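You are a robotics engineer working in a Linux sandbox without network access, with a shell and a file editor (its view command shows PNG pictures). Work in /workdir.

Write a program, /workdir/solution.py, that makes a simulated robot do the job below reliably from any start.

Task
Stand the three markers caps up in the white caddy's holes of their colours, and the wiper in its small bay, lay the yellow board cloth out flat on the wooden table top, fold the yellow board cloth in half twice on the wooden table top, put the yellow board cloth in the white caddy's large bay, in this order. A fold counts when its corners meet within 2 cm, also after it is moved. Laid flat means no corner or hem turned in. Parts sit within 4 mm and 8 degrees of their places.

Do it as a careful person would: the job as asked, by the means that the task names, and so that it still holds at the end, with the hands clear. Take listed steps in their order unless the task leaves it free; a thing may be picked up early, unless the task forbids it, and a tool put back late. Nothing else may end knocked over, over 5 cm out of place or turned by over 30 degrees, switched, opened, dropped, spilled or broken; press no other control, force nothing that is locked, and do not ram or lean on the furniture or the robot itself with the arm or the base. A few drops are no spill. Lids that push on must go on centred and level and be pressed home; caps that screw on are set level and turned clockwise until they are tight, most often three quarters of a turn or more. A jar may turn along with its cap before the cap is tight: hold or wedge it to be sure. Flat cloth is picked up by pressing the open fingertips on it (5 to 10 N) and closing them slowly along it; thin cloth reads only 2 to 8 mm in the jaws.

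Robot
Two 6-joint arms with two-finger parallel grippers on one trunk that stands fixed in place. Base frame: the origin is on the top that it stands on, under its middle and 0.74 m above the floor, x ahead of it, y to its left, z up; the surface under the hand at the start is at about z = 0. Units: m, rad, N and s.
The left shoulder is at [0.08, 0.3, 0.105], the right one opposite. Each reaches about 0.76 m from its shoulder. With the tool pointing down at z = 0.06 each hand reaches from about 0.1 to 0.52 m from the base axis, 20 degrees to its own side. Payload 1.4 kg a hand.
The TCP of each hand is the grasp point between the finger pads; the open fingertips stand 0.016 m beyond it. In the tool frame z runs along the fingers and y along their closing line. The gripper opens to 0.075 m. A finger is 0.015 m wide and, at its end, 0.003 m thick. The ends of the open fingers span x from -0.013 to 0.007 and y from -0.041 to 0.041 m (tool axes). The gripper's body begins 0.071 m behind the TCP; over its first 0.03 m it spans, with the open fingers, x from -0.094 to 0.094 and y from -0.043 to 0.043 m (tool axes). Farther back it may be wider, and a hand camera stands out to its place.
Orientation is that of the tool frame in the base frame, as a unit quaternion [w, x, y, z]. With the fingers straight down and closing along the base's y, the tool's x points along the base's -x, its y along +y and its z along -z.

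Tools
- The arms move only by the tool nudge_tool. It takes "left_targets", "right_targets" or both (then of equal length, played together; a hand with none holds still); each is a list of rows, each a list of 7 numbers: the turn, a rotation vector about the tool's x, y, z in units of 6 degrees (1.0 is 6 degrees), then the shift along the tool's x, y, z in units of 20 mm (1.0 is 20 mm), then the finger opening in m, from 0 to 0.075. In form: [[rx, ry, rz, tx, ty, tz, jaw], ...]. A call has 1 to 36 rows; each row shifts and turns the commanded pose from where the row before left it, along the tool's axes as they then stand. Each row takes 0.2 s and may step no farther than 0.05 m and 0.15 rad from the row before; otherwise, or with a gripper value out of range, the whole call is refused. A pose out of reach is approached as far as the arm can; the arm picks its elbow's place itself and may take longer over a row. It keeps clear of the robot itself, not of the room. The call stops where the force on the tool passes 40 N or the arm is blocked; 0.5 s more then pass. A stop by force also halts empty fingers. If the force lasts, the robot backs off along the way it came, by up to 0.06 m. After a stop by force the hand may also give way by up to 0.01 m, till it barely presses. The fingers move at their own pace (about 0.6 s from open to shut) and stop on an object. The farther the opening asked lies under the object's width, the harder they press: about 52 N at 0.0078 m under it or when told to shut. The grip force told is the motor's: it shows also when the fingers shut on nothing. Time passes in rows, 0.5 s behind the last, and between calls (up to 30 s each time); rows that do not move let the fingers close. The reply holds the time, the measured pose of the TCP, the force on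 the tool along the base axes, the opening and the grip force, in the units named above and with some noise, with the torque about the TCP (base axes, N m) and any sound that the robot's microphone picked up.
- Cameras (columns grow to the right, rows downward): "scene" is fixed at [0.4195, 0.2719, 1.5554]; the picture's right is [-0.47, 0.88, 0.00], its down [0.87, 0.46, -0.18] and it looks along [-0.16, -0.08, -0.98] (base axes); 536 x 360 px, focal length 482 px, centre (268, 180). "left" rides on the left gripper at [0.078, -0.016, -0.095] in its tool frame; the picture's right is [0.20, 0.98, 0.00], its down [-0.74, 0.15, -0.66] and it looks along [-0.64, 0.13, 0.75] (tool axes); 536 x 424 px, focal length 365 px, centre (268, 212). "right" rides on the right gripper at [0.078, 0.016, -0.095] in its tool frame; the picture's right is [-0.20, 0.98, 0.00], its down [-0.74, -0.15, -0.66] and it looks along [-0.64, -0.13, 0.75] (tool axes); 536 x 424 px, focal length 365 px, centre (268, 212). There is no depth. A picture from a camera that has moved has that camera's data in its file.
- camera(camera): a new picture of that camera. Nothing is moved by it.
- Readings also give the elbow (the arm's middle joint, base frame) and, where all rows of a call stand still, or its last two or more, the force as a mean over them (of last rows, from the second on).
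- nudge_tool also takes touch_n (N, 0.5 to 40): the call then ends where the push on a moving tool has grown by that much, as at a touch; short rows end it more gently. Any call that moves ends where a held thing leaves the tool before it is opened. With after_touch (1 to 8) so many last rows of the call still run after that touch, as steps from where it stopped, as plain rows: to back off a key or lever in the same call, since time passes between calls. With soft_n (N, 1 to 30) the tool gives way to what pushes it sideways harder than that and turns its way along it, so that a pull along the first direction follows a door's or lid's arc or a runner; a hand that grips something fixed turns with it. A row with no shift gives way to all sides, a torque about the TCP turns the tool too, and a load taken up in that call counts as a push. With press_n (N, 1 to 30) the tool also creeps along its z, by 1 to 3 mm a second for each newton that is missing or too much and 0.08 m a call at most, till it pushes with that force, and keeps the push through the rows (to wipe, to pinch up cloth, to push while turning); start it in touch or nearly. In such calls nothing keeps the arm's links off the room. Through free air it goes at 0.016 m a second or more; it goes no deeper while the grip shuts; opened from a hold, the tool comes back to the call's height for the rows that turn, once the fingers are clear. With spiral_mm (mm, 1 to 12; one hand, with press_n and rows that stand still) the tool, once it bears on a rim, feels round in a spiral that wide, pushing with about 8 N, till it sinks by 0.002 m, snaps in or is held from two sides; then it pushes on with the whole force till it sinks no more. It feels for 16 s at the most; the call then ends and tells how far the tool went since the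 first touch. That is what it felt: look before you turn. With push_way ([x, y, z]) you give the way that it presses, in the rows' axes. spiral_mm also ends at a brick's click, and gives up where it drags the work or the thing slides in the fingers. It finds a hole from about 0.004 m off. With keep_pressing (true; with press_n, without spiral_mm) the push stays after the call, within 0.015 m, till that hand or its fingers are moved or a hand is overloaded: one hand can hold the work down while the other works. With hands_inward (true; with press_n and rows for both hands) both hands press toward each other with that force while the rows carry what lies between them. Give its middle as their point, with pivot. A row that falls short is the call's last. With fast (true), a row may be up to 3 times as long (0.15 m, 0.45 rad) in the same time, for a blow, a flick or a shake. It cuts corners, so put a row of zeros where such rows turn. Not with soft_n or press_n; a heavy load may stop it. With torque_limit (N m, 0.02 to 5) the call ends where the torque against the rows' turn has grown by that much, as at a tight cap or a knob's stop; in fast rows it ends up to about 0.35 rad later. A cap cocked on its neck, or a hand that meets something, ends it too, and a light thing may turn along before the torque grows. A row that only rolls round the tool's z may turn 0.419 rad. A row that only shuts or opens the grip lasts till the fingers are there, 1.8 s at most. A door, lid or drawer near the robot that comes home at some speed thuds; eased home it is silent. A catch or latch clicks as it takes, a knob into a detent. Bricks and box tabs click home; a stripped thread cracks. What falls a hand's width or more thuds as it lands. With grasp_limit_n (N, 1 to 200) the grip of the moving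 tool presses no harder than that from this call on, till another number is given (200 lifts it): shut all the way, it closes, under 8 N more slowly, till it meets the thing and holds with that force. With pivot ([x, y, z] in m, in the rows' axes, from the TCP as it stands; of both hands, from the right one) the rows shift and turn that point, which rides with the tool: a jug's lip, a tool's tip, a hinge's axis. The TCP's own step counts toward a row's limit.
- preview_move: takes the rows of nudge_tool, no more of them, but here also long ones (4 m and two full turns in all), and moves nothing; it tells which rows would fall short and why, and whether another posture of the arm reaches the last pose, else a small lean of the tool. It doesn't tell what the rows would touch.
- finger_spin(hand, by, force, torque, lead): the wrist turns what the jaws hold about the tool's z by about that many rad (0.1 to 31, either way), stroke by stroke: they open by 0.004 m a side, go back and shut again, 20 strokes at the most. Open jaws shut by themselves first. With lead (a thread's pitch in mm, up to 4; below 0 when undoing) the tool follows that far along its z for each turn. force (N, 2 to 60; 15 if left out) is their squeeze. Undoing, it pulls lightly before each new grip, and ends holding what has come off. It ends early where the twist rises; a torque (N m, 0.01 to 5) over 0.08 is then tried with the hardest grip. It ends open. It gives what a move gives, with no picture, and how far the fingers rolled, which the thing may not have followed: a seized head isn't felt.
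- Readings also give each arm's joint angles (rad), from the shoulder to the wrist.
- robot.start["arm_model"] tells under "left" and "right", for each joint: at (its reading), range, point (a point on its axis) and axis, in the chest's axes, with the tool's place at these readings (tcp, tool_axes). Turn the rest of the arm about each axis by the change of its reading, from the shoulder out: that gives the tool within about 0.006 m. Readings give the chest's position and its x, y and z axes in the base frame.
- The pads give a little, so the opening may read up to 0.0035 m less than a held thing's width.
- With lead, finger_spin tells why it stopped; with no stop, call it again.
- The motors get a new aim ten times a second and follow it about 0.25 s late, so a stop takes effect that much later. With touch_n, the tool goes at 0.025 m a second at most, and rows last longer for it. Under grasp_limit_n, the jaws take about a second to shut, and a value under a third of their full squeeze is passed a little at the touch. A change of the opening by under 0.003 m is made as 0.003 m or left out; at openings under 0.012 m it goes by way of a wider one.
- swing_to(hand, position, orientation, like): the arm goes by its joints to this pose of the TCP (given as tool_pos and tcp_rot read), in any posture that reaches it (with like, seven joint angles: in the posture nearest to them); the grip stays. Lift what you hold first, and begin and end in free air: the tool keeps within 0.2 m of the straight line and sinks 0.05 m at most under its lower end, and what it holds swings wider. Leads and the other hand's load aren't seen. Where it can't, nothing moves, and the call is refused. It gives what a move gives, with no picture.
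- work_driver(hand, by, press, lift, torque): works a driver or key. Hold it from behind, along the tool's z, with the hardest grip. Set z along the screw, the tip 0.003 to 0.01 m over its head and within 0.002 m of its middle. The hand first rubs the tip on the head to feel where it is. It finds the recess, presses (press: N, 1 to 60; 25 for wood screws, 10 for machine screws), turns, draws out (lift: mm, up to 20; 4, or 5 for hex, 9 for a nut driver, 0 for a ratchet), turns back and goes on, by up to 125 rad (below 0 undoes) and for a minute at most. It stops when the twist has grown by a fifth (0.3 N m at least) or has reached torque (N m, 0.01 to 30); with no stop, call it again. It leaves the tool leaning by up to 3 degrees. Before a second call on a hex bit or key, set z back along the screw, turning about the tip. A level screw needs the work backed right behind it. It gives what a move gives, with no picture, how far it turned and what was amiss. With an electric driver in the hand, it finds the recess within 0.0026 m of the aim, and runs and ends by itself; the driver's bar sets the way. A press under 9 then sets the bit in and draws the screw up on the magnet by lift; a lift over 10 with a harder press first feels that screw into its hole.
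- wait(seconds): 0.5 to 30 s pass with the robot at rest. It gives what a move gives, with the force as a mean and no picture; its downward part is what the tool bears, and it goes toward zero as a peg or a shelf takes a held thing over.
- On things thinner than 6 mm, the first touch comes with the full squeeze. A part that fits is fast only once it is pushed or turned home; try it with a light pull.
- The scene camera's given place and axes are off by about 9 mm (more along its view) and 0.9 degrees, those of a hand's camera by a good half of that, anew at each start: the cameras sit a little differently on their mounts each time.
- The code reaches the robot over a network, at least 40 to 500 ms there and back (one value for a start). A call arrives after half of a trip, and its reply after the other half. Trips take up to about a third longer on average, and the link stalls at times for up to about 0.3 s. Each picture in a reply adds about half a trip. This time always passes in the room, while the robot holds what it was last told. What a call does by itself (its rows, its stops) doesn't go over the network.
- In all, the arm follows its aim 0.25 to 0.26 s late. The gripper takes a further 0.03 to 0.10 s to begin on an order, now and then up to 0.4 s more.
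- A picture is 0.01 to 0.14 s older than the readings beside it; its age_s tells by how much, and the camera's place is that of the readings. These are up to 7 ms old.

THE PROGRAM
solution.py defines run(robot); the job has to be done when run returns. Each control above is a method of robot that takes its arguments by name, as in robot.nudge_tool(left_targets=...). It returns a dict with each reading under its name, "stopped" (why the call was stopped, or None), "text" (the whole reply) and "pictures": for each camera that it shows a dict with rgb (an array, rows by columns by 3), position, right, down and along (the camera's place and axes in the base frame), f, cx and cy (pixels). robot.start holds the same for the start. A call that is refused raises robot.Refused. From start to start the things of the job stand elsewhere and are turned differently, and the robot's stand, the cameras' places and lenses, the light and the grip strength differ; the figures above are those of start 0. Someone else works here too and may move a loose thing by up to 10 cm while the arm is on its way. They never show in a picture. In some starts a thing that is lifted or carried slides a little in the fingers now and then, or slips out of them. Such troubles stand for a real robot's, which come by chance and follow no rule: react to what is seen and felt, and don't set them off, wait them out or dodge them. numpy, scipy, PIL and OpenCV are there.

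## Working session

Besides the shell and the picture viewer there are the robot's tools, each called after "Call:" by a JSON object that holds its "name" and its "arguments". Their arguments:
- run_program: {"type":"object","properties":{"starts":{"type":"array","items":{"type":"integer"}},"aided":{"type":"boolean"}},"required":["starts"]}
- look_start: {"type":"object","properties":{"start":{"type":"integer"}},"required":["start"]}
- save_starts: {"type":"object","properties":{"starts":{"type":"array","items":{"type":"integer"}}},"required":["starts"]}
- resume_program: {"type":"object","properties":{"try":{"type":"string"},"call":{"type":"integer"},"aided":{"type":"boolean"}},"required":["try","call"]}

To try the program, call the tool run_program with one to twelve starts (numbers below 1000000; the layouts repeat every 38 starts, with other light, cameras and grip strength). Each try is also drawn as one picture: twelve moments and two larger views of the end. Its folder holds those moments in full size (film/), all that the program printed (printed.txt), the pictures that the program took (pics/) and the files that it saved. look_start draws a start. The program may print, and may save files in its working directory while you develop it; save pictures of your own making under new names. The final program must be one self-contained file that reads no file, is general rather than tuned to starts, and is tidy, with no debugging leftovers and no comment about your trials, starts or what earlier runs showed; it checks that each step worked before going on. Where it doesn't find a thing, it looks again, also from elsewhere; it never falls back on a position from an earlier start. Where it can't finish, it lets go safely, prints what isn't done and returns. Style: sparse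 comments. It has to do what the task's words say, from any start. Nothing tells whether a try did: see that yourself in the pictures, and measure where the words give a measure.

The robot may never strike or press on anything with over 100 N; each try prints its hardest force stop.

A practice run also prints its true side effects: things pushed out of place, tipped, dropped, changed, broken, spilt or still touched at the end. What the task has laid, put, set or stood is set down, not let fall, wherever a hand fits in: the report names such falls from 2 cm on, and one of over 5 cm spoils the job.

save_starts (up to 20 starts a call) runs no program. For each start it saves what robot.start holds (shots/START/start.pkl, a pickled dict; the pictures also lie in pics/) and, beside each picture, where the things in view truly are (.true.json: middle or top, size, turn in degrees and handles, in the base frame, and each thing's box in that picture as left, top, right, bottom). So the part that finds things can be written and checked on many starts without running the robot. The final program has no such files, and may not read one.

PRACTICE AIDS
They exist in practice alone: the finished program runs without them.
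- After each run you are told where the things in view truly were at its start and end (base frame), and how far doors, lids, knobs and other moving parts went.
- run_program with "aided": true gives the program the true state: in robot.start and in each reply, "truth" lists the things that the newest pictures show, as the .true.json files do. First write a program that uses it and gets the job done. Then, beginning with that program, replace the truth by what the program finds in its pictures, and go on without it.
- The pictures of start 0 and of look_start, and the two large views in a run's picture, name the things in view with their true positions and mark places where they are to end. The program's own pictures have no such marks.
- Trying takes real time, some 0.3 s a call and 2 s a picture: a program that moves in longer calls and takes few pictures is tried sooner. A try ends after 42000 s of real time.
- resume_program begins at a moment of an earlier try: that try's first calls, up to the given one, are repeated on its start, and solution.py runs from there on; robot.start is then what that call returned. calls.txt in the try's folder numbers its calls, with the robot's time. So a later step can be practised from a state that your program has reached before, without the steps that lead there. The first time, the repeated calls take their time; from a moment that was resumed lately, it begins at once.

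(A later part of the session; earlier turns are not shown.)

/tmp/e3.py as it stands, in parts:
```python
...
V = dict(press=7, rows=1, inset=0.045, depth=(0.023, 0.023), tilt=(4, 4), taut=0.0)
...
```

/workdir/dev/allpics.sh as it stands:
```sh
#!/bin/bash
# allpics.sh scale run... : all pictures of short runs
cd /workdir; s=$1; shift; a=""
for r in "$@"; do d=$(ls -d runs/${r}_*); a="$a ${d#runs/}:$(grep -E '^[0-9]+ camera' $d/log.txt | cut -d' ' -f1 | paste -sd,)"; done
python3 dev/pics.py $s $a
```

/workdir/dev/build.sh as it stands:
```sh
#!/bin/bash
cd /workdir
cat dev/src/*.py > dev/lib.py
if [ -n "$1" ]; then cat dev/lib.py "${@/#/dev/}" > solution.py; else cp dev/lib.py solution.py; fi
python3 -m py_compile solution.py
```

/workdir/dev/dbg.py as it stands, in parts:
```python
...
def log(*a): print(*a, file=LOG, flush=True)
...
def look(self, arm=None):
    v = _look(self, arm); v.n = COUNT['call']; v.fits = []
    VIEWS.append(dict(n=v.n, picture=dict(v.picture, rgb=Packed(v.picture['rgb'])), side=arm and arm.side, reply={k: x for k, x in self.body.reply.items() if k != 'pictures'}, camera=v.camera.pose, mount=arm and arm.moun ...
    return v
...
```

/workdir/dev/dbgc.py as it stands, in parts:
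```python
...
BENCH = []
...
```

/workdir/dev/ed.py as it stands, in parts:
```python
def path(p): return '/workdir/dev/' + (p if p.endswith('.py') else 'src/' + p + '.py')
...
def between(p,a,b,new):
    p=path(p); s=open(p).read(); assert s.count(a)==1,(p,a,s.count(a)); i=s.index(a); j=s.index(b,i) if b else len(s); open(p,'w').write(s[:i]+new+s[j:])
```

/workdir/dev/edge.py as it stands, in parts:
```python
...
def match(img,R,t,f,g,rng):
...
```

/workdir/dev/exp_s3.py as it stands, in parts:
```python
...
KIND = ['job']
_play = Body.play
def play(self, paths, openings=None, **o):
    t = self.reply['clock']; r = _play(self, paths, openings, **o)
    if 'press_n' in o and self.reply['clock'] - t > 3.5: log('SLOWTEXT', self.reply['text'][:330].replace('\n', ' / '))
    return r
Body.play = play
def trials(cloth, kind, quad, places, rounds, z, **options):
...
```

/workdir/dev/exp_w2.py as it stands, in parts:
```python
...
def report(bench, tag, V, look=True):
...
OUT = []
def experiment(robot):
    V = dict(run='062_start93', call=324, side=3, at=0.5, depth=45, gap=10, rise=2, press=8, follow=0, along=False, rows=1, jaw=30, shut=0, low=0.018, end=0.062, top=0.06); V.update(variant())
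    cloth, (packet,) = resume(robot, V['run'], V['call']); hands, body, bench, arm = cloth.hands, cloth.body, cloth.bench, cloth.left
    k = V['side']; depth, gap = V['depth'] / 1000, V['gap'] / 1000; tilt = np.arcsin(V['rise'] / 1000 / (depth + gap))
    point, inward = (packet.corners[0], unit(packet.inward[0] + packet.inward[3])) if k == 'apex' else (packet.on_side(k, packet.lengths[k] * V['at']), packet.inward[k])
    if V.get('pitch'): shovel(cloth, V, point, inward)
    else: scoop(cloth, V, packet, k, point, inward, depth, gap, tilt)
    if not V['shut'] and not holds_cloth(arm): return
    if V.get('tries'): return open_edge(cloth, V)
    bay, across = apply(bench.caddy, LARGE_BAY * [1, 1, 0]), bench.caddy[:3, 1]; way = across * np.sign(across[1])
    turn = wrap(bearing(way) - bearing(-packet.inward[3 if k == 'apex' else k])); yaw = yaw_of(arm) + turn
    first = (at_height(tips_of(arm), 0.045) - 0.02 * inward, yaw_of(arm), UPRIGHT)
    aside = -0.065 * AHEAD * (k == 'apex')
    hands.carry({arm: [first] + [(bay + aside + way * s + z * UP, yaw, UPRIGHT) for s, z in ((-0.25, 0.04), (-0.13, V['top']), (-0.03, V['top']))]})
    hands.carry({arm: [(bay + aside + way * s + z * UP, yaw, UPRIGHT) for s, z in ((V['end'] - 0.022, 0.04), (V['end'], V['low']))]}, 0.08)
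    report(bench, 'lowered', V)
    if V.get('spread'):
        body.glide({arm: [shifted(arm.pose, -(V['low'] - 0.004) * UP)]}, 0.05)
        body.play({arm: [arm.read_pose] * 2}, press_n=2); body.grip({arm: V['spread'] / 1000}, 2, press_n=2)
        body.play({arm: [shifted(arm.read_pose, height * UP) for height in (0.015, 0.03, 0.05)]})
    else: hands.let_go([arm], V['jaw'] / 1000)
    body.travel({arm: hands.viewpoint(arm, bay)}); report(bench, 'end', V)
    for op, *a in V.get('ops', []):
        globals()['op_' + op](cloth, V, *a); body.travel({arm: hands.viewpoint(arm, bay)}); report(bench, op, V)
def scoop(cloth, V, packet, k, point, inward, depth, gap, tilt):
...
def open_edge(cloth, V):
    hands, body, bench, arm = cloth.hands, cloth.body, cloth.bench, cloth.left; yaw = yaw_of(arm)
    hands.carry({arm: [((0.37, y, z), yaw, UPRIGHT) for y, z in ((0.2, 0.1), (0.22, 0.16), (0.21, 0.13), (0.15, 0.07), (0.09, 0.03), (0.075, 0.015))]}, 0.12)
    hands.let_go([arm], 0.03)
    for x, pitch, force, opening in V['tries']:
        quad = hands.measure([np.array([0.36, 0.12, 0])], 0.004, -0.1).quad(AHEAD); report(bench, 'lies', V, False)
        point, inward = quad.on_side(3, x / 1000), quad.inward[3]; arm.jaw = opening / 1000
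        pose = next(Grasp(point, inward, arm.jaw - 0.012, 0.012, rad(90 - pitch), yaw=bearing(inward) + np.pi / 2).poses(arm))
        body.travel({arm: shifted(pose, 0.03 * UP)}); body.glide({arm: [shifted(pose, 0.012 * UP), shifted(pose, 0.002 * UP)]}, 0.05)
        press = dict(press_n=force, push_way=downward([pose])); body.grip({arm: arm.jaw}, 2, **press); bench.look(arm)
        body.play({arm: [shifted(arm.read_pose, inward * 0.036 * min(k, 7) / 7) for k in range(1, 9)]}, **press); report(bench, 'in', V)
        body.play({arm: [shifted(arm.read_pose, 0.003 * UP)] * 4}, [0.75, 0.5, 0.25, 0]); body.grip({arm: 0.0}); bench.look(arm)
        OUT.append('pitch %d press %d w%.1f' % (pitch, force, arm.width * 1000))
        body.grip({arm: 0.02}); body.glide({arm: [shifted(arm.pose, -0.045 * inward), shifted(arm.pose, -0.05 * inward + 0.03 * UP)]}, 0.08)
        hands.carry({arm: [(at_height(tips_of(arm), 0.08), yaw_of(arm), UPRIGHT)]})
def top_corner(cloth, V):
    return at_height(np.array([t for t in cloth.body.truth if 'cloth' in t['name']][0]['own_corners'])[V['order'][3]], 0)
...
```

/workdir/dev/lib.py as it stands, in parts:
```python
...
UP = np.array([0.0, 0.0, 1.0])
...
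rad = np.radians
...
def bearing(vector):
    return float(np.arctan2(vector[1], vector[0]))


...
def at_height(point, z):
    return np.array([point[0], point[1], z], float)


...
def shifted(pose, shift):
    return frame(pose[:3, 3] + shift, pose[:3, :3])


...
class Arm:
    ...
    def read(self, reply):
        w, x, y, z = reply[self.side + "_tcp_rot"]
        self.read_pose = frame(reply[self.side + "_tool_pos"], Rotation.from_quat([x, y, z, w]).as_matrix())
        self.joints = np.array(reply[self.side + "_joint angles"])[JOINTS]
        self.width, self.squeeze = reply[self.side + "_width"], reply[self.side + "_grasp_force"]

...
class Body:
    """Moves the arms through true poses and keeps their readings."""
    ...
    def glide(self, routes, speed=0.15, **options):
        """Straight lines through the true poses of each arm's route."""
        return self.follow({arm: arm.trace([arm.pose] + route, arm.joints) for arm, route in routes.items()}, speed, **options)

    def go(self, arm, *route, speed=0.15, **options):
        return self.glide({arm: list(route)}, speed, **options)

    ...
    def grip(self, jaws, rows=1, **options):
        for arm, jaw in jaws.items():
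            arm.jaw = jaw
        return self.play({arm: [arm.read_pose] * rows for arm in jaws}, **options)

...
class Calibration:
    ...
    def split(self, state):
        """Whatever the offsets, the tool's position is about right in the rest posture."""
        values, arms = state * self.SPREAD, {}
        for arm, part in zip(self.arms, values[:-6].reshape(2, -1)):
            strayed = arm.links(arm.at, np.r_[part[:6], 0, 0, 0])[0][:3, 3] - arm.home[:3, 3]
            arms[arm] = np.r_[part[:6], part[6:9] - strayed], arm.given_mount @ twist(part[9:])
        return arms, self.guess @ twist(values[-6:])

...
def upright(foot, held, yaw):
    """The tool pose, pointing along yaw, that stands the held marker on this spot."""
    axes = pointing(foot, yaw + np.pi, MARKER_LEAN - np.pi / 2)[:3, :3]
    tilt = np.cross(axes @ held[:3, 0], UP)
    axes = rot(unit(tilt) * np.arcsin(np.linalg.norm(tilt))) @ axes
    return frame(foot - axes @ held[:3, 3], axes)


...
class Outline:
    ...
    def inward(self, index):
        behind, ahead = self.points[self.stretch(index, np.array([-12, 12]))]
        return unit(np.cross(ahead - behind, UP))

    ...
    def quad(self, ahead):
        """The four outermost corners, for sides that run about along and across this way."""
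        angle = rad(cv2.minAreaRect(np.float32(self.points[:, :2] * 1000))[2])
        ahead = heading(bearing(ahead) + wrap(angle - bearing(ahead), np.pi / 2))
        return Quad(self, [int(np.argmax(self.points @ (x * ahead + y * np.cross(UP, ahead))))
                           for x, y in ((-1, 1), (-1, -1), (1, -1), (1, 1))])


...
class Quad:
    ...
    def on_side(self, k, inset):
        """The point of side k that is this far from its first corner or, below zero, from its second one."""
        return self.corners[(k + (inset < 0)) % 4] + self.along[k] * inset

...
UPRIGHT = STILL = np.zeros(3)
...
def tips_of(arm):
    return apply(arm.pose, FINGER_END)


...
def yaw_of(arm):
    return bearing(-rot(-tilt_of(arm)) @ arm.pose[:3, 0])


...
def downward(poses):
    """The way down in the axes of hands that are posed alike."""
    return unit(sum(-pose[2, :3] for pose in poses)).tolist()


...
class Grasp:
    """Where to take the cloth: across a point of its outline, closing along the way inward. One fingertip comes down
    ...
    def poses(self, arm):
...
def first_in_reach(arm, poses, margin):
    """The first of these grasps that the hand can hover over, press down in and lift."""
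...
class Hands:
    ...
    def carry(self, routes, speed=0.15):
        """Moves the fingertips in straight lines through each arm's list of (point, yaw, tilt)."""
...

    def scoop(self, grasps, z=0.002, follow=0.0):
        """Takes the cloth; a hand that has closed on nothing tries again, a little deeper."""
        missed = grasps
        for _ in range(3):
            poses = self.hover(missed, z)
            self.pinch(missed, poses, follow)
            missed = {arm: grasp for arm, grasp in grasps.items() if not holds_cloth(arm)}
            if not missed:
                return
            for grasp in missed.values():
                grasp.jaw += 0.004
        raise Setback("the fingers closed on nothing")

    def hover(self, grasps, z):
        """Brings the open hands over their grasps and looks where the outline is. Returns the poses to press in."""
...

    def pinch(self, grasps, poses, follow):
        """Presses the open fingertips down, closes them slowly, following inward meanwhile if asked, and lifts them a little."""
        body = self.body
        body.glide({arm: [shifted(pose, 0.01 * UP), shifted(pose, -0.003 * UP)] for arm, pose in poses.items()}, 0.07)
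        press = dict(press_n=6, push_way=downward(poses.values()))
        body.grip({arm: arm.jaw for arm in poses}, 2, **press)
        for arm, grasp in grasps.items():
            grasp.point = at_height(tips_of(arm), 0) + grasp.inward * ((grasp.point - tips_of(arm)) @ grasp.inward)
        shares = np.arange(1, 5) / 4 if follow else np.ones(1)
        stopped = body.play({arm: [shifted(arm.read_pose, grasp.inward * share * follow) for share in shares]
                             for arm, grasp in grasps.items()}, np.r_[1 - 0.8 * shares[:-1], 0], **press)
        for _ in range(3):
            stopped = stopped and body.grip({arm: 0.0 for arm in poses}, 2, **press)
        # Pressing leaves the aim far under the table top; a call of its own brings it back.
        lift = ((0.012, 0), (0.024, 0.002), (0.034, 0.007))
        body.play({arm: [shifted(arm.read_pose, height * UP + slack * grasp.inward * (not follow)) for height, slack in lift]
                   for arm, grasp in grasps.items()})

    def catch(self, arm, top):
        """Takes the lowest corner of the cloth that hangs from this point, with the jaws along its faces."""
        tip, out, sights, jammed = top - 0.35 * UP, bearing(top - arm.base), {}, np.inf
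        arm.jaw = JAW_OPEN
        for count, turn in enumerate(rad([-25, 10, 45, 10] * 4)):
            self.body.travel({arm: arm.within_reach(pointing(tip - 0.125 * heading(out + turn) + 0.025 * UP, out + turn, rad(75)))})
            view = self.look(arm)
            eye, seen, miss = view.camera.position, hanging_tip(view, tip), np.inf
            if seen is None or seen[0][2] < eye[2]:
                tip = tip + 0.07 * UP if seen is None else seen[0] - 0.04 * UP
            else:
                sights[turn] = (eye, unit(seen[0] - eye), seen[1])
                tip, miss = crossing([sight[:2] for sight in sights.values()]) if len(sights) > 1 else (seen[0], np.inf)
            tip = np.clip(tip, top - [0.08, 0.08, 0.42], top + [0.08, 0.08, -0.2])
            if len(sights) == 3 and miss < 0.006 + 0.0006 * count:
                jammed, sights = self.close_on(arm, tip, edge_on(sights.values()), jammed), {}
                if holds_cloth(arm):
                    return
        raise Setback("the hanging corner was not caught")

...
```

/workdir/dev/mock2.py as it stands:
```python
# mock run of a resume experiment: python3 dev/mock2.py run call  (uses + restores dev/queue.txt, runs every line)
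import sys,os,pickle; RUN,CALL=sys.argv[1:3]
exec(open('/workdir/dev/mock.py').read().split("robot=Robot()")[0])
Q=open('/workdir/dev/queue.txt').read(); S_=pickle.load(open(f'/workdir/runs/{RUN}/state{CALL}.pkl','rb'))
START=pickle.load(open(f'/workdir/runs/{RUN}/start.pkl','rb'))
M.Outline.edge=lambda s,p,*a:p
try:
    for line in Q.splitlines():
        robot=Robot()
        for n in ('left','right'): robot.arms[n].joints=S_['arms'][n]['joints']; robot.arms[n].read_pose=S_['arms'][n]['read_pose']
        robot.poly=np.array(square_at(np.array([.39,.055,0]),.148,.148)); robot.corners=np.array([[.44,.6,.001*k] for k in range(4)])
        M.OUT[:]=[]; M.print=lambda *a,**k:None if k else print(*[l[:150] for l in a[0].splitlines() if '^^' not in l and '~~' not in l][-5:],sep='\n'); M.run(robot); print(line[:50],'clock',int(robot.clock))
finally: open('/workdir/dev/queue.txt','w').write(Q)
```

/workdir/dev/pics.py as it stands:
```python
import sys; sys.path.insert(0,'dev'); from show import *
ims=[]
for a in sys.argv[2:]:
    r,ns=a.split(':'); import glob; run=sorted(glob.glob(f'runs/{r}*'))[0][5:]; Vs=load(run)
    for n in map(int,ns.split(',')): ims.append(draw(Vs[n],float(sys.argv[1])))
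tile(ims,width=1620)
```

```bash
cd /workdir; cp -r dev/src dev/old/src_2000; python3 - <<'E'
import sys; sys.path.insert(0,'dev'); from ed import *
# hands: no more follow; shovel
sub('i_hands','def scoop(self, grasps, z=0.002, follow=0.0):','def scoop(self, grasps, z=0.002):')
sub('i_hands','self.pinch(missed, poses, follow)','self.pinch(missed, poses)')
between('i_hands','    def pinch(self','    def catch','''    def pinch(self, grasps, poses):
        """Presses the open fingertips down, closes them and lifts them a little."""
        body = self.body
        body.glide({arm: [shifted(pose, 0.01 * UP), shifted(pose, -0.003 * UP)] for arm, pose in poses.items()}, 0.07)
        press = dict(press_n=6, push_way=downward(poses.values()))
        body.grip({arm: arm.jaw for arm in poses}, 2, **press)
        for arm, grasp in grasps.items():
            grasp.point = at_height(tips_of(arm), 0) + grasp.inward * ((grasp.point - tips_of(arm)) @ grasp.inward)
        for rows in (1, 2, 2, 2):
            if not body.grip({arm: 0.0 for arm in poses}, rows, **press):
                break
        # Pressing leaves the aim far under the table top; a call of its own brings it back.
        lift = ((0.012, 0), (0.024, 0.002), (0.034, 0.007))
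        body.play({arm: [shifted(arm.read_pose, height * UP + slack * grasp.inward) for height, slack in lift] for arm, grasp in grasps.items()})

    def shovel(self, arm, point, inward, z, depth=0.026, pitch=rad(22), force=2):
        """Slides one finger, nearly flat, under the cloth's edge, shuts the jaws and turns the hand upright. No layer is dragged."""
        body, grasp = self.body, Grasp(point, inward, 0.038, 0.012, yaw=bearing(inward) + np.pi / 2)
        self.hover({arm: grasp}, z)
        grasp.tilt = np.pi / 2 - pitch
        pose = first_in_reach(arm, grasp.poses(arm), 0.04)
        body.go(arm, shifted(pose, 0.025 * UP))
        body.go(arm, shifted(pose, 0.002 * UP), speed=0.05)
        press = dict(press_n=force, push_way=downward([pose]))
        body.grip({arm: arm.jaw}, 2, **press)
        body.play({arm: [shifted(arm.read_pose, inward * (grasp.gap + depth) * min(k / 7, 1)) for k in range(1, 9)]}, **press)
        body.play({arm: [shifted(arm.read_pose, -0.0012 * k * UP) for k in range(1, 5)]}, [0.75, 0.5, 0.25, 0])
        body.grip({arm: 0.0})
        grasp.point = at_height(tips_of(arm), 0) + inward * ((grasp.point - tips_of(arm)) @ inward)
        return grasp

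''')
s=open('dev/exp_w2.py').read()
a=s.index("        point, inward = quad.on_side(3, x / 1000)"); b=s.index("def top_corner")
s=s[:a]+'''        inward = quad.inward[3]; hands.shovel(arm, quad.on_side(3, x / 1000), inward, 0.004, 0.024, rad(pitch), force); report(bench, 'shut', V)
        OUT[-1] += ' pitch %d press %d w%.1f' % (pitch, force, arm.width * 1000)
        body.grip({arm: 0.02}); body.glide({arm: [shifted(arm.pose, -0.045 * inward), shifted(arm.pose, -0.05 * inward + 0.03 * UP)]}, 0.08)
        hands.carry({arm: [(at_height(tips_of(arm), 0.08), yaw_of(arm), UPRIGHT)]})
'''+s[b:]
s=s.replace("def experiment(robot):","""_play = Body.play
def play(self, paths, openings=None, **o):
    if openings is not None and BENCH: BENCH[0].look(self.left)
    return _play(self, paths, openings, **o)
Body.play = play
def experiment(robot):""")
open('dev/exp_w2.py','w').write(s)
E
dev/build.sh dbg.py dbgc.py exp_w2.py
cat > dev/queue.txt <<'E'
pitch=22, open=50, depth=26, gap=12, press=2, sink=5, tries=[(110, 22, 2, 50), (75, 17, 6, 65), (35, 22, 10, 50), (110, 32, 6, 40)]
E
python3 dev/mock2.py 062_start93 324 2>&1 | cut -c1-200 | head -30
```

```text
pitch=22, open=50, depth=26, gap=12, press=2, sink clock 115
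```

Call:
{"name": "resume_program", "arguments": {"try": "062_start93", "call": 327, "aided": true}}

```text
start 93: the program ran to its end; ended at 575 s after 91 calls; force stops 0; side effects: none; picture: runs/074_start93/film.png
truly, at the start (base frame, m): red board marker middle [0.368, 0.292, 0.01], turned 93.0 degrees; green board marker middle [0.416, 0.364, 0.01], turned 91.0 degrees; blue board marker middle [0.379, 0.43, 0.01], turned 102.0 degrees; orange board wiper middle [0.362, 0.52, 0.015], turned -167.0 degrees; yellow board cloth middle [0.189, 0.436, 0.018], its own corners [[0.189, 0.353, 0.001], [0.083, 0.466, 0.002], [0.147, 0.486, 0.019], [0.291, 0.414, 0.001]], 29% lying open; wooden table top top [0.151, 0.035, 0.0], turned 90.0 degrees; white caddy's large bay top [0.36, 0.665, 0.005], turned 90.0 degrees; blue t-shirt middle [0.267, -0.162, 0.025], its own corners (two of the hem, then the upper outer ends) [[0.353, -0.161, 0.002], [0.269, -0.129, 0.014], [0.29, -0.261, 0.001], [0.283, -0.088, 0.001]], the middle of its top edge [0.201, -0.249, 0.003], 19% lying open; folded blue t-shirt middle [0.315, -0.532, 0.031], turned 91.0 degrees; folded blue t-shirt middle [0.307, -0.537, 0.01], turned 89.0 degrees; white caddy middle [0.303, 0.665, 0.025], turned 90.0 degrees
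truly, at the end (base frame, m): red board marker middle [0.171, 0.605, 0.072], turned 0.0 degrees; green board marker middle [0.171, 0.666, 0.072], turned -3.0 degrees; blue board marker middle [0.17, 0.726, 0.072], turned -2.0 degrees; orange board wiper middle [0.228, 0.666, 0.02], turned -90.0 degrees; yellow board cloth middle [0.362, 0.116, 0.005], its own corners [[0.427, 0.184, 0.007], [0.423, 0.188, 0.021], [0.432, 0.172, 0.012], [0.426, 0.167, 0.001]], 25% lying open; wooden table top top [0.151, 0.035, 0.0], turned 90.0 degrees; white caddy's large bay top [0.359, 0.665, 0.005], turned 90.0 degrees; blue t-shirt middle [0.267, -0.162, 0.025], its own corners (two of the hem, then the upper outer ends) [[0.353, -0.161, 0.002], [0.269, -0.129, 0.014], [0.29, -0.261, 0.001], [0.283, -0.088, 0.001]], the middle of its top edge [0.201, -0.249, 0.003], 19% lying open; folded blue t-shirt middle [0.315, -0.532, 0.031], turned 91.0 degrees; folded blue t-shirt middle [0.307, -0.537, 0.01], turned 89.0 degrees
before  327 FR 459 -19  1|NR   2   5  2 NL   3   0  9 FL   3   6 13 max 14 top 14
under   332 FR 459 -19  1|NR   2   5  2 NL   3  -1  9 FL   3   5 13 max 14 top 21 from [1, 11, 3] went [6, -34, 0]
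shut    336 FR 459 -19  1|NR   2   4  2 NL   3  -1  9 FL   3   5 13 max 14 top 29 w4.2
upright 338 FR 456  22  1|NR   2   5  2 NL   3  -1  8 FL   3   5 13 max 14 top 65
lies    345 FR 439 193  5|NR   2  -4 -3 NL  -1  -5 -4 FL   6 -18 -4 max 19 top 19
shut    355 FR 430 191 10|NR  -3  -1 -6 NL  -1  -4 -9 FL   8 -16 -9 max 20 top 24 pitch 22 press 2 w3.7
lies    364 FR 432 191  7|NR  -2  -2 -5 NL  -1  -4 -6 FL   7 -17 -6 max 19 top 18
shut    374 FR 428 168 12|NR  -1  19-11 NL   1  17-11 FL   9   6-11 max 21 top 27 pitch 17 press 6 w1.6
lies    383 FR 430 187  5|NR  -3   1 -4 NL  -1  -1 -4 FL   7 -13 -4 max 17 top 17
shut    393 FR 433 175 18|NR   2 -22-10 NL   0 -29-13 FL   7 -28-11 max 31 top 20 pitch 22 press 10 w2.9
lies    402 FR 435 174 17|NR   1 -14-15 NL  -1 -28-16 FL   5 -20-10 max 32 top 18
shut    412 FR 418 163 19|NR   5   2-13 NL   8 -12-18 FL  13 -10 -7 max 23 top 32 pitch 32 press 6 w8.3
```

```bash
cd /workdir; grep -E '^[0-9]+ camera' runs/074_start93/log.txt | cut -d' ' -f1 | paste -sd,; dev/allpics.sh 0.43 074
```

```text
327,330,332,333,336,338,343,345,347,352,355,360,362,364,366,371,374,379,381,383,385,390,393,398,400,402,404,409,412
```

View /workdir/view/a.png

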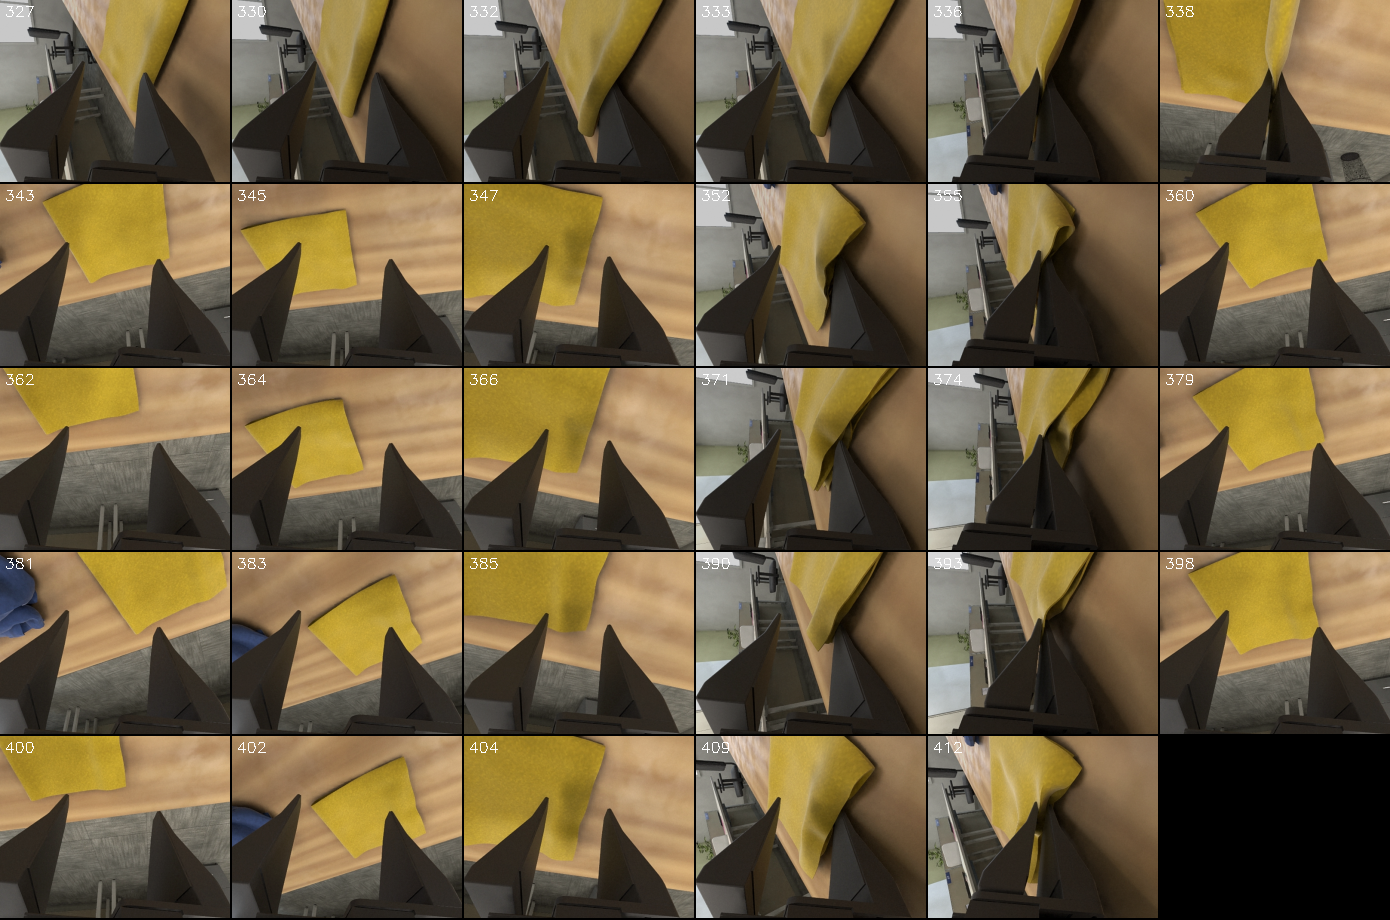

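```bash
cd /workdir; cat > dev/t70.py <<'E'
# fold_again: strip before (truth errors), result, outline after
import re,glob,sys,numpy as np
from itertools import combinations
for d in sorted(sum([glob.glob(f'runs/{r}_start*') for r in sys.argv[1].split(',')],[])):
    L=open(d+'/log.txt').read().splitlines(); row=None; order=None; last=None; f=lambda v:'%4d%4d%3d'%tuple(v); V={}
    for l in L:
        if l.startswith('VARIANT'): V=eval('dict(%s)'%l[8:-9])
        if l.startswith('== '):
            if row and not l.startswith('== set_down'): print(row); row=None
            if l.startswith('== fold_once'):
                C=np.array(last[0]); o=np.argsort(C[:,0]); order=sorted(o[:2],key=lambda k:-C[k,1])+sorted(o[2:],key=lambda k:C[k,1])
            if l.startswith('== fold_again'):
                NL,NR,FR,FL=np.array(last[0])[order]; row='%s %4s %s L%s R%s'%(d[5:8]+'s'+d.split('start')[1],l.split()[3],V.get(sys.argv[2],'') if len(sys.argv)>2 else '',f(NL-FL),f(NR-FR))
        m=re.match(r'\s*TRUTH ([\w ]+?) (\[.*)',l)
        if m and eval(m[2]):
            last=eval(m[2]); C=np.array(last[0])
            if row and m[1]=='measured' and '->' not in row:
                NL,NR,FR,FL=C[order]; row+=' -> NR%s NL%s FL%s max %3d xy %3d'%(f(NR-FR),f(NL-FR),f(FL-FR),max(np.linalg.norm(a-b) for a,b in combinations(C,2)),max(np.linalg.norm((a-b)[:2]) for a,b in combinations(C,2)))
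        if row and l.startswith('SCOOP'): s=eval(l[6:]); row+=' w%.1f'%s['w']
        if row and l.startswith('  cover'): row+=' c'+l[8:]
        if row and l.startswith('  quad') and ' q' not in row:
            m=re.match(r'  quad (\S+) \[\[.*\]\] (\[.*?\]) dents (\[.*?\])',l); row+=' q%s %s d%d'%(m[1],np.array(eval(m[2])),max(eval(m[3])))
        if row and '!!' in l: row+=' '+l[5:35]
    if row: print(row)
E
python3 dev/t70.py 061,062 follow2
```

```text
061s70  381  L  -2  -1  2 R  -5   5 10 w2.1 c0.00 -> NR  -4   2 10 NL   2   6 16 FL   2  16 15 max  22 xy  16 q0.23 [146 147 137 144] d7
061s71  317  L   3  -6  1 R  -7  10  3 w2.0 c0.00 -> NR  -8   2  2 NL   2   2 15 FL   3  13 16 max  20 xy  15 q0.26 [148 159 149 160] d9
061s72  444  L  -7   1  1 R   3   9  1 w2.1 c0.05 put_away time
061s74  487  L   2  -2  5 R  -5  13 21 w2.4 c0.00 -> NR   1   4  3 NL  14   1  4 FL  10  13 13 max  20 xy  16 q0.26 [131 159 143 158] d15
061s75  382  L  -6  -2 10 R  -2  10  2 w1.8 c0.00 -> NR  -4   4  2 NL  -6  -5  1 FL  -1   9  6 max  15 xy  14 q0.25 [147 144 147 153] d3
061s76  333  L   2  -3  0 R  -3   0  4 w1.8 c0.00 -> NR  -3   0  3 NL   5  14  9 FL   4  18 10 max  20 xy  19 q0.25 [145 144 144 156] d6
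061s79  343  L   6  -7  0 R  -4   0  3 w1.8 c0.15 fold_over a layer was left beh -> NR  -4   2  3 NL -55 244  9 FL   2 258 14 max 258 xy 258 q0.44 [291 145 264 109] d31
061s80  293  L   1  -2  2 R  -7   0  2 w2.0 c0.00 -> NR  -7  -1  2 NL   1   8 17 FL  -2  15 15 max  21 xy  16 q0.25 [151 154 142 159] d8
061s80  532  L   1   4  5 R  22  14  0 w2.0 c0.00 -> NR  19   6  0 NL   8   4  4 FL  12  13 11 max  20 xy  19 q0.24 [147 148 140 154] d7
061s81  320  L   4  -9  3 R -20  -3  2 w2.2 c0.00 -> NR -16  -2  1 NL   0   0  2 FL   2   8  8 max  21 xy  20 q0.25 [149 150 142 157] d7
062s82  583 0 L  -9  -5  4 R -18  -5  0 w2.1 c0.00 -> NR -16  -5  1 NL  -1 -25  2 FL  -1  -7  6 max  25 xy  25 q0.27 [162 127 152 161] d14
062s82  915 0 L -43   3 20 R -39  14  4 w2.1 c0.00 -> NR -33  19  3 NL -62 -17 -1 FL  48 106-37 max 168 xy 165 q0.26 [121 126 182 149] d31
062s84  364 0.018 L  -2   0  2 R  -2   2  3 w3.1 c0.00 -> NR  -1   9  2 NL  -7 -14  0 FL   9   1 20 max  29 xy  23 q0.28 [158 149 141 165] d16
062s85  353 0.018 L   5  -3  4 R  -5  -4  1 w2.0 c0.00 -> NR  -5  -4  2 NL  -6  -7  3 FL  33 150-12 max 162 xy 161 q0.30 [144 142 187 177] d21
062s85  680 0.018 L -11   2  9 R  -4   6 10 w3.0 c0.00 -> NR   0  18  3 NL -22 -24 -1 FL -68  71  4 max 105 xy 105 q0.26 [133 120 165 162] d18
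062s85  880 0.018 L  -5   4  2 R   8   9  0 w2.2 c0.00 -> NR   8   5  0 NL   8 -13  0 FL  11   5 11 max  21 xy  18 q0.26 [133 148 137 158] d18
062s86  306 0.018 L  -1   4  1 R  -4   4  9 w1.8 c0.34 fold_over a layer was left beh -> NR  -3   4  8 NL -32 279 12 FL -18 290  6 max 290 xy 290 q0.42 [272 152 282  96] d27
062s86  541 0.018 L   1  -2  1 R   0   7  6 w2.5 c0.00 -> NR   1   6  2 NL -12 -26  3 FL  -1   3  5 max  34 xy  34 q0.26 [132 126 174 147] d20
062s86  905 0.018 L   1  -2  0 R  -1   6  1 w2.7 c0.00 -> NR  -1   3  2 NL  -4  -5  8 FL   0   5  5 max  11 xy  10 q0.26 [149 137 151 151] d8
062s87  777 0 L   7   6 19 R  26  16  0 w2.3 c0.00 -> NR  29  11  0 NL  11  -6  0 FL   0  17 11 max  31 xy  31 q0.25 [136 135 150 146] d16
062s88  315 0 L   1   1  4 R   0   7  6 w2.0 c0.00 -> NR   1   3  2 NL  -1  -2  2 FL   1   6  6 max   9 xy   8 q0.25 [148 149 144 156] d4
062s88  650 0 L  -2  -5  2 R -11   1  5 w2.3 c0.00 -> NR -13  -3  2 NL  -4  -4  4 FL   0   2  7 max  14 xy  13 q0.25 [154 150 146 148] d4
062s90  458 0 L -30 -11  7 R -52  -9  3 w2.0 c0.00 -> NR -51 -14  5 NL -35 -13  7 FL  -9   7 17 max  53 xy  52 q0.23 [152 136 157 140] d10
062s90  938 0 L -25 -39 -1 R  11  12 -2 w1.7 c0.02 -> NR  13   9 -3 NL -38  22 18 FL  35 146-32 max 153 xy 150 q0.28 [141 131 190 150] d22
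062s91  295 0 L  -1 -12  2 R  -1   4  7 w2.0 c0.00 -> NR  -1   3  2 NL   3  -2  2 FL   3  25  7 max  27 xy  27 q0.25 [143 142 144 156] d10
062s91  643 0 L   4  -2  3 R  23  18 -1 w2.3 c0.00 -> NR  22  17 -1 NL  20  -2 -1 FL  18  10  5 max  27 xy  27 q0.24 [154 131 140 151] d11
062s93  287 0.018 L   0   2  2 R   2   6  3 w2.2 c0.00 -> NR   2   5  2 NL   3   0  9 FL   3   6 13 max  14 xy   6 q0.25 [146 153 145 153] d5
062s93  697 0.018 L  -2   0  2 R  -4  -1  3 w1.9 c0.06 -> NR  -5  -1  3 NL -15  21 10 FL  -8 212  0 max 213 xy 213 q0.30 [149 121 211 173] d22
062s93  896 0.018 L  -4   4  0 R  -2   2  6 w1.8 c0.03 -> NR  -2   2  5 NL   2   9 13 FL  57 142 -5 max 153 xy 153 q0.31 [139 152 199 161] d33
```

```bash
cd /workdir; for s in 82 84 85 86 87 90 93; do echo $s $(grep -A1 CLOSEUP runs/062_start$s/log.txt | grep CLOSEUP | awk '{printf "%s:%s:%s ", substr($2,6,2), $3, $4}' | cut -c1-150); done; cat dev/show.py; python3 dev/pics.py 0.75 062_start93:279,281,318,320 062_start86:298,300 062_start84:358,360
```

```text
82 on:r:570 on:l:572 ag:r:613 :l:637 d:l:647 d:l:657 ag:l:944
84 on:l:348 on:r:351 on:l:353 ag:l:393 ag:r:396 :l:420 d:l:430 d:l:440
85 on:l:339 on:r:342 on:l:344 ag:l:382 on:l:664 on:r:667 on:l:669 ag:l:709 ag:r:712 on:l:866 on:r:869 on:l:871 ag:r:910 :l:932 d:l:942 d:l:952
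86 on:l:292 on:r:295 on:l:297 on:l:527 on:r:530 on:l:532 ag:l:570 ag:r:573 on:l:891 on:r:894 on:l:896 ag:l:934 ag:r:937 :l:961 d:l:971 d:l:981
87 on:l:465 on:r:468 on:l:470 on:l:621 on:r:624 on:l:626 on:l:763 on:r:766 on:l:768 ag:l:806 ag:r:809 :l:833 d:l:843 d:l:853
90 on:l:442 on:r:445 on:l:447 ag:r:488 :l:512 d:l:522 d:l:532 on:l:924 on:r:927 on:l:929 ag:l:967
93 on:l:271 on:r:274 on:l:276 ag:l:316 ag:r:319 :l:341 d:l:351 d:l:361 on:l:683 on:r:686 on:l:688 ag:l:726 ag:r:729 on:l:882 on:r:885 on:l:887 ag:l:925 a
# usage: show.py run scale n1 n2 ...   (call numbers of pictures; overlays the last fit of each model)
import sys,pickle; sys.path.insert(0,'dev'); import lib; from lib import *; from ov import tile
def load(run): return {v['n']:v for v in pickle.load(open(f'runs/{run}/views.pkl','rb'))}
def mkview(run,v,arms={}):
    if v['side'] is None: return View(v['picture'],None,v['cast'])
    A=Arm(v['side'],pickle.load(open(f'runs/{run}/start.pkl','rb'))); A.read(v['reply']); A.offsets=np.r_[v['offsets'],0,0,0][:9]; A.mount=v['mount']
    return View(v['picture'],A,v['cast'])
def draw(v,scale,fits=None):
    rgb=v['picture']['rgb']; g=min(2.0,200/np.percentile(rgb,98))
    im=cv2.resize(np.clip(rgb*g,0,255).astype(np.uint8),None,fx=scale,fy=scale,interpolation=cv2.INTER_CUBIC if scale>1 else cv2.INTER_AREA)
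    for name,cp,pose,share in {f[0]:f for f in (v['fits'] if fits is None else fits)}.values():
        cam=Camera(cp,v['picture'])
        for p in cam.project(apply(pose,getattr(lib,name)(apply(inverse(pose),cam.position))[0])):
            cv2.circle(im,tuple(np.round((p+0.5)*scale-0.5).astype(int).tolist()),1,(255,0,255),-1)
    cv2.putText(im,str(v['n']),(4,16),0,0.5,(255,255,255),1); return im
if __name__=='__main__':
    V=load(sys.argv[1]); tile([draw(V[int(n)],float(sys.argv[2])) for n in sys.argv[3:]],width=1620)
def top(run, ns, box=(0.05,0.55,-0.1,0.55), scale=2, z=0.002):
    V=load(run); vs=[mkview(run,V[n]) for n in ns]; o=Outline(vs,z); tot=0; W=1e-9
    for v in vs:
        e=v.camera.position; w=(TABLE.draw(v,v.clear,z)>0.99)/((TABLE.x-e[0])**2+(TABLE.y-e[1])**2+e[2]**2)**4
        tot=tot+w[...,None]*TABLE.draw(v,v.picture['rgb'],z); W=W+w
    im=cv2.resize(np.clip(tot/W[...,None]*1.2,0,255).astype(np.uint8),None,fx=scale,fy=scale)
    for p,s in zip(TABLE.to_cells(o.points),o.seen): cv2.circle(im,tuple(np.round((p+.5)*scale-.5).astype(int).tolist()),0,(0,255,0) if s else (255,0,0),-1)
    a,b=(TABLE.to_cells([[box[0],box[2]],[box[1],box[3]]])*scale).astype(int)
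    return np.ascontiguousarray(im[a[1]:b[1],a[0]:b[0]].transpose(1,0,2)[::-1,::-1]),oTraceback (most recent call last):
  File "/workdir/dev/pics.py", line 5, in <module>
    for n in map(int,ns.split(',')): ims.append(draw(Vs[n],float(sys.argv[1])))
                                                     ~~^^^
KeyError: 318
```

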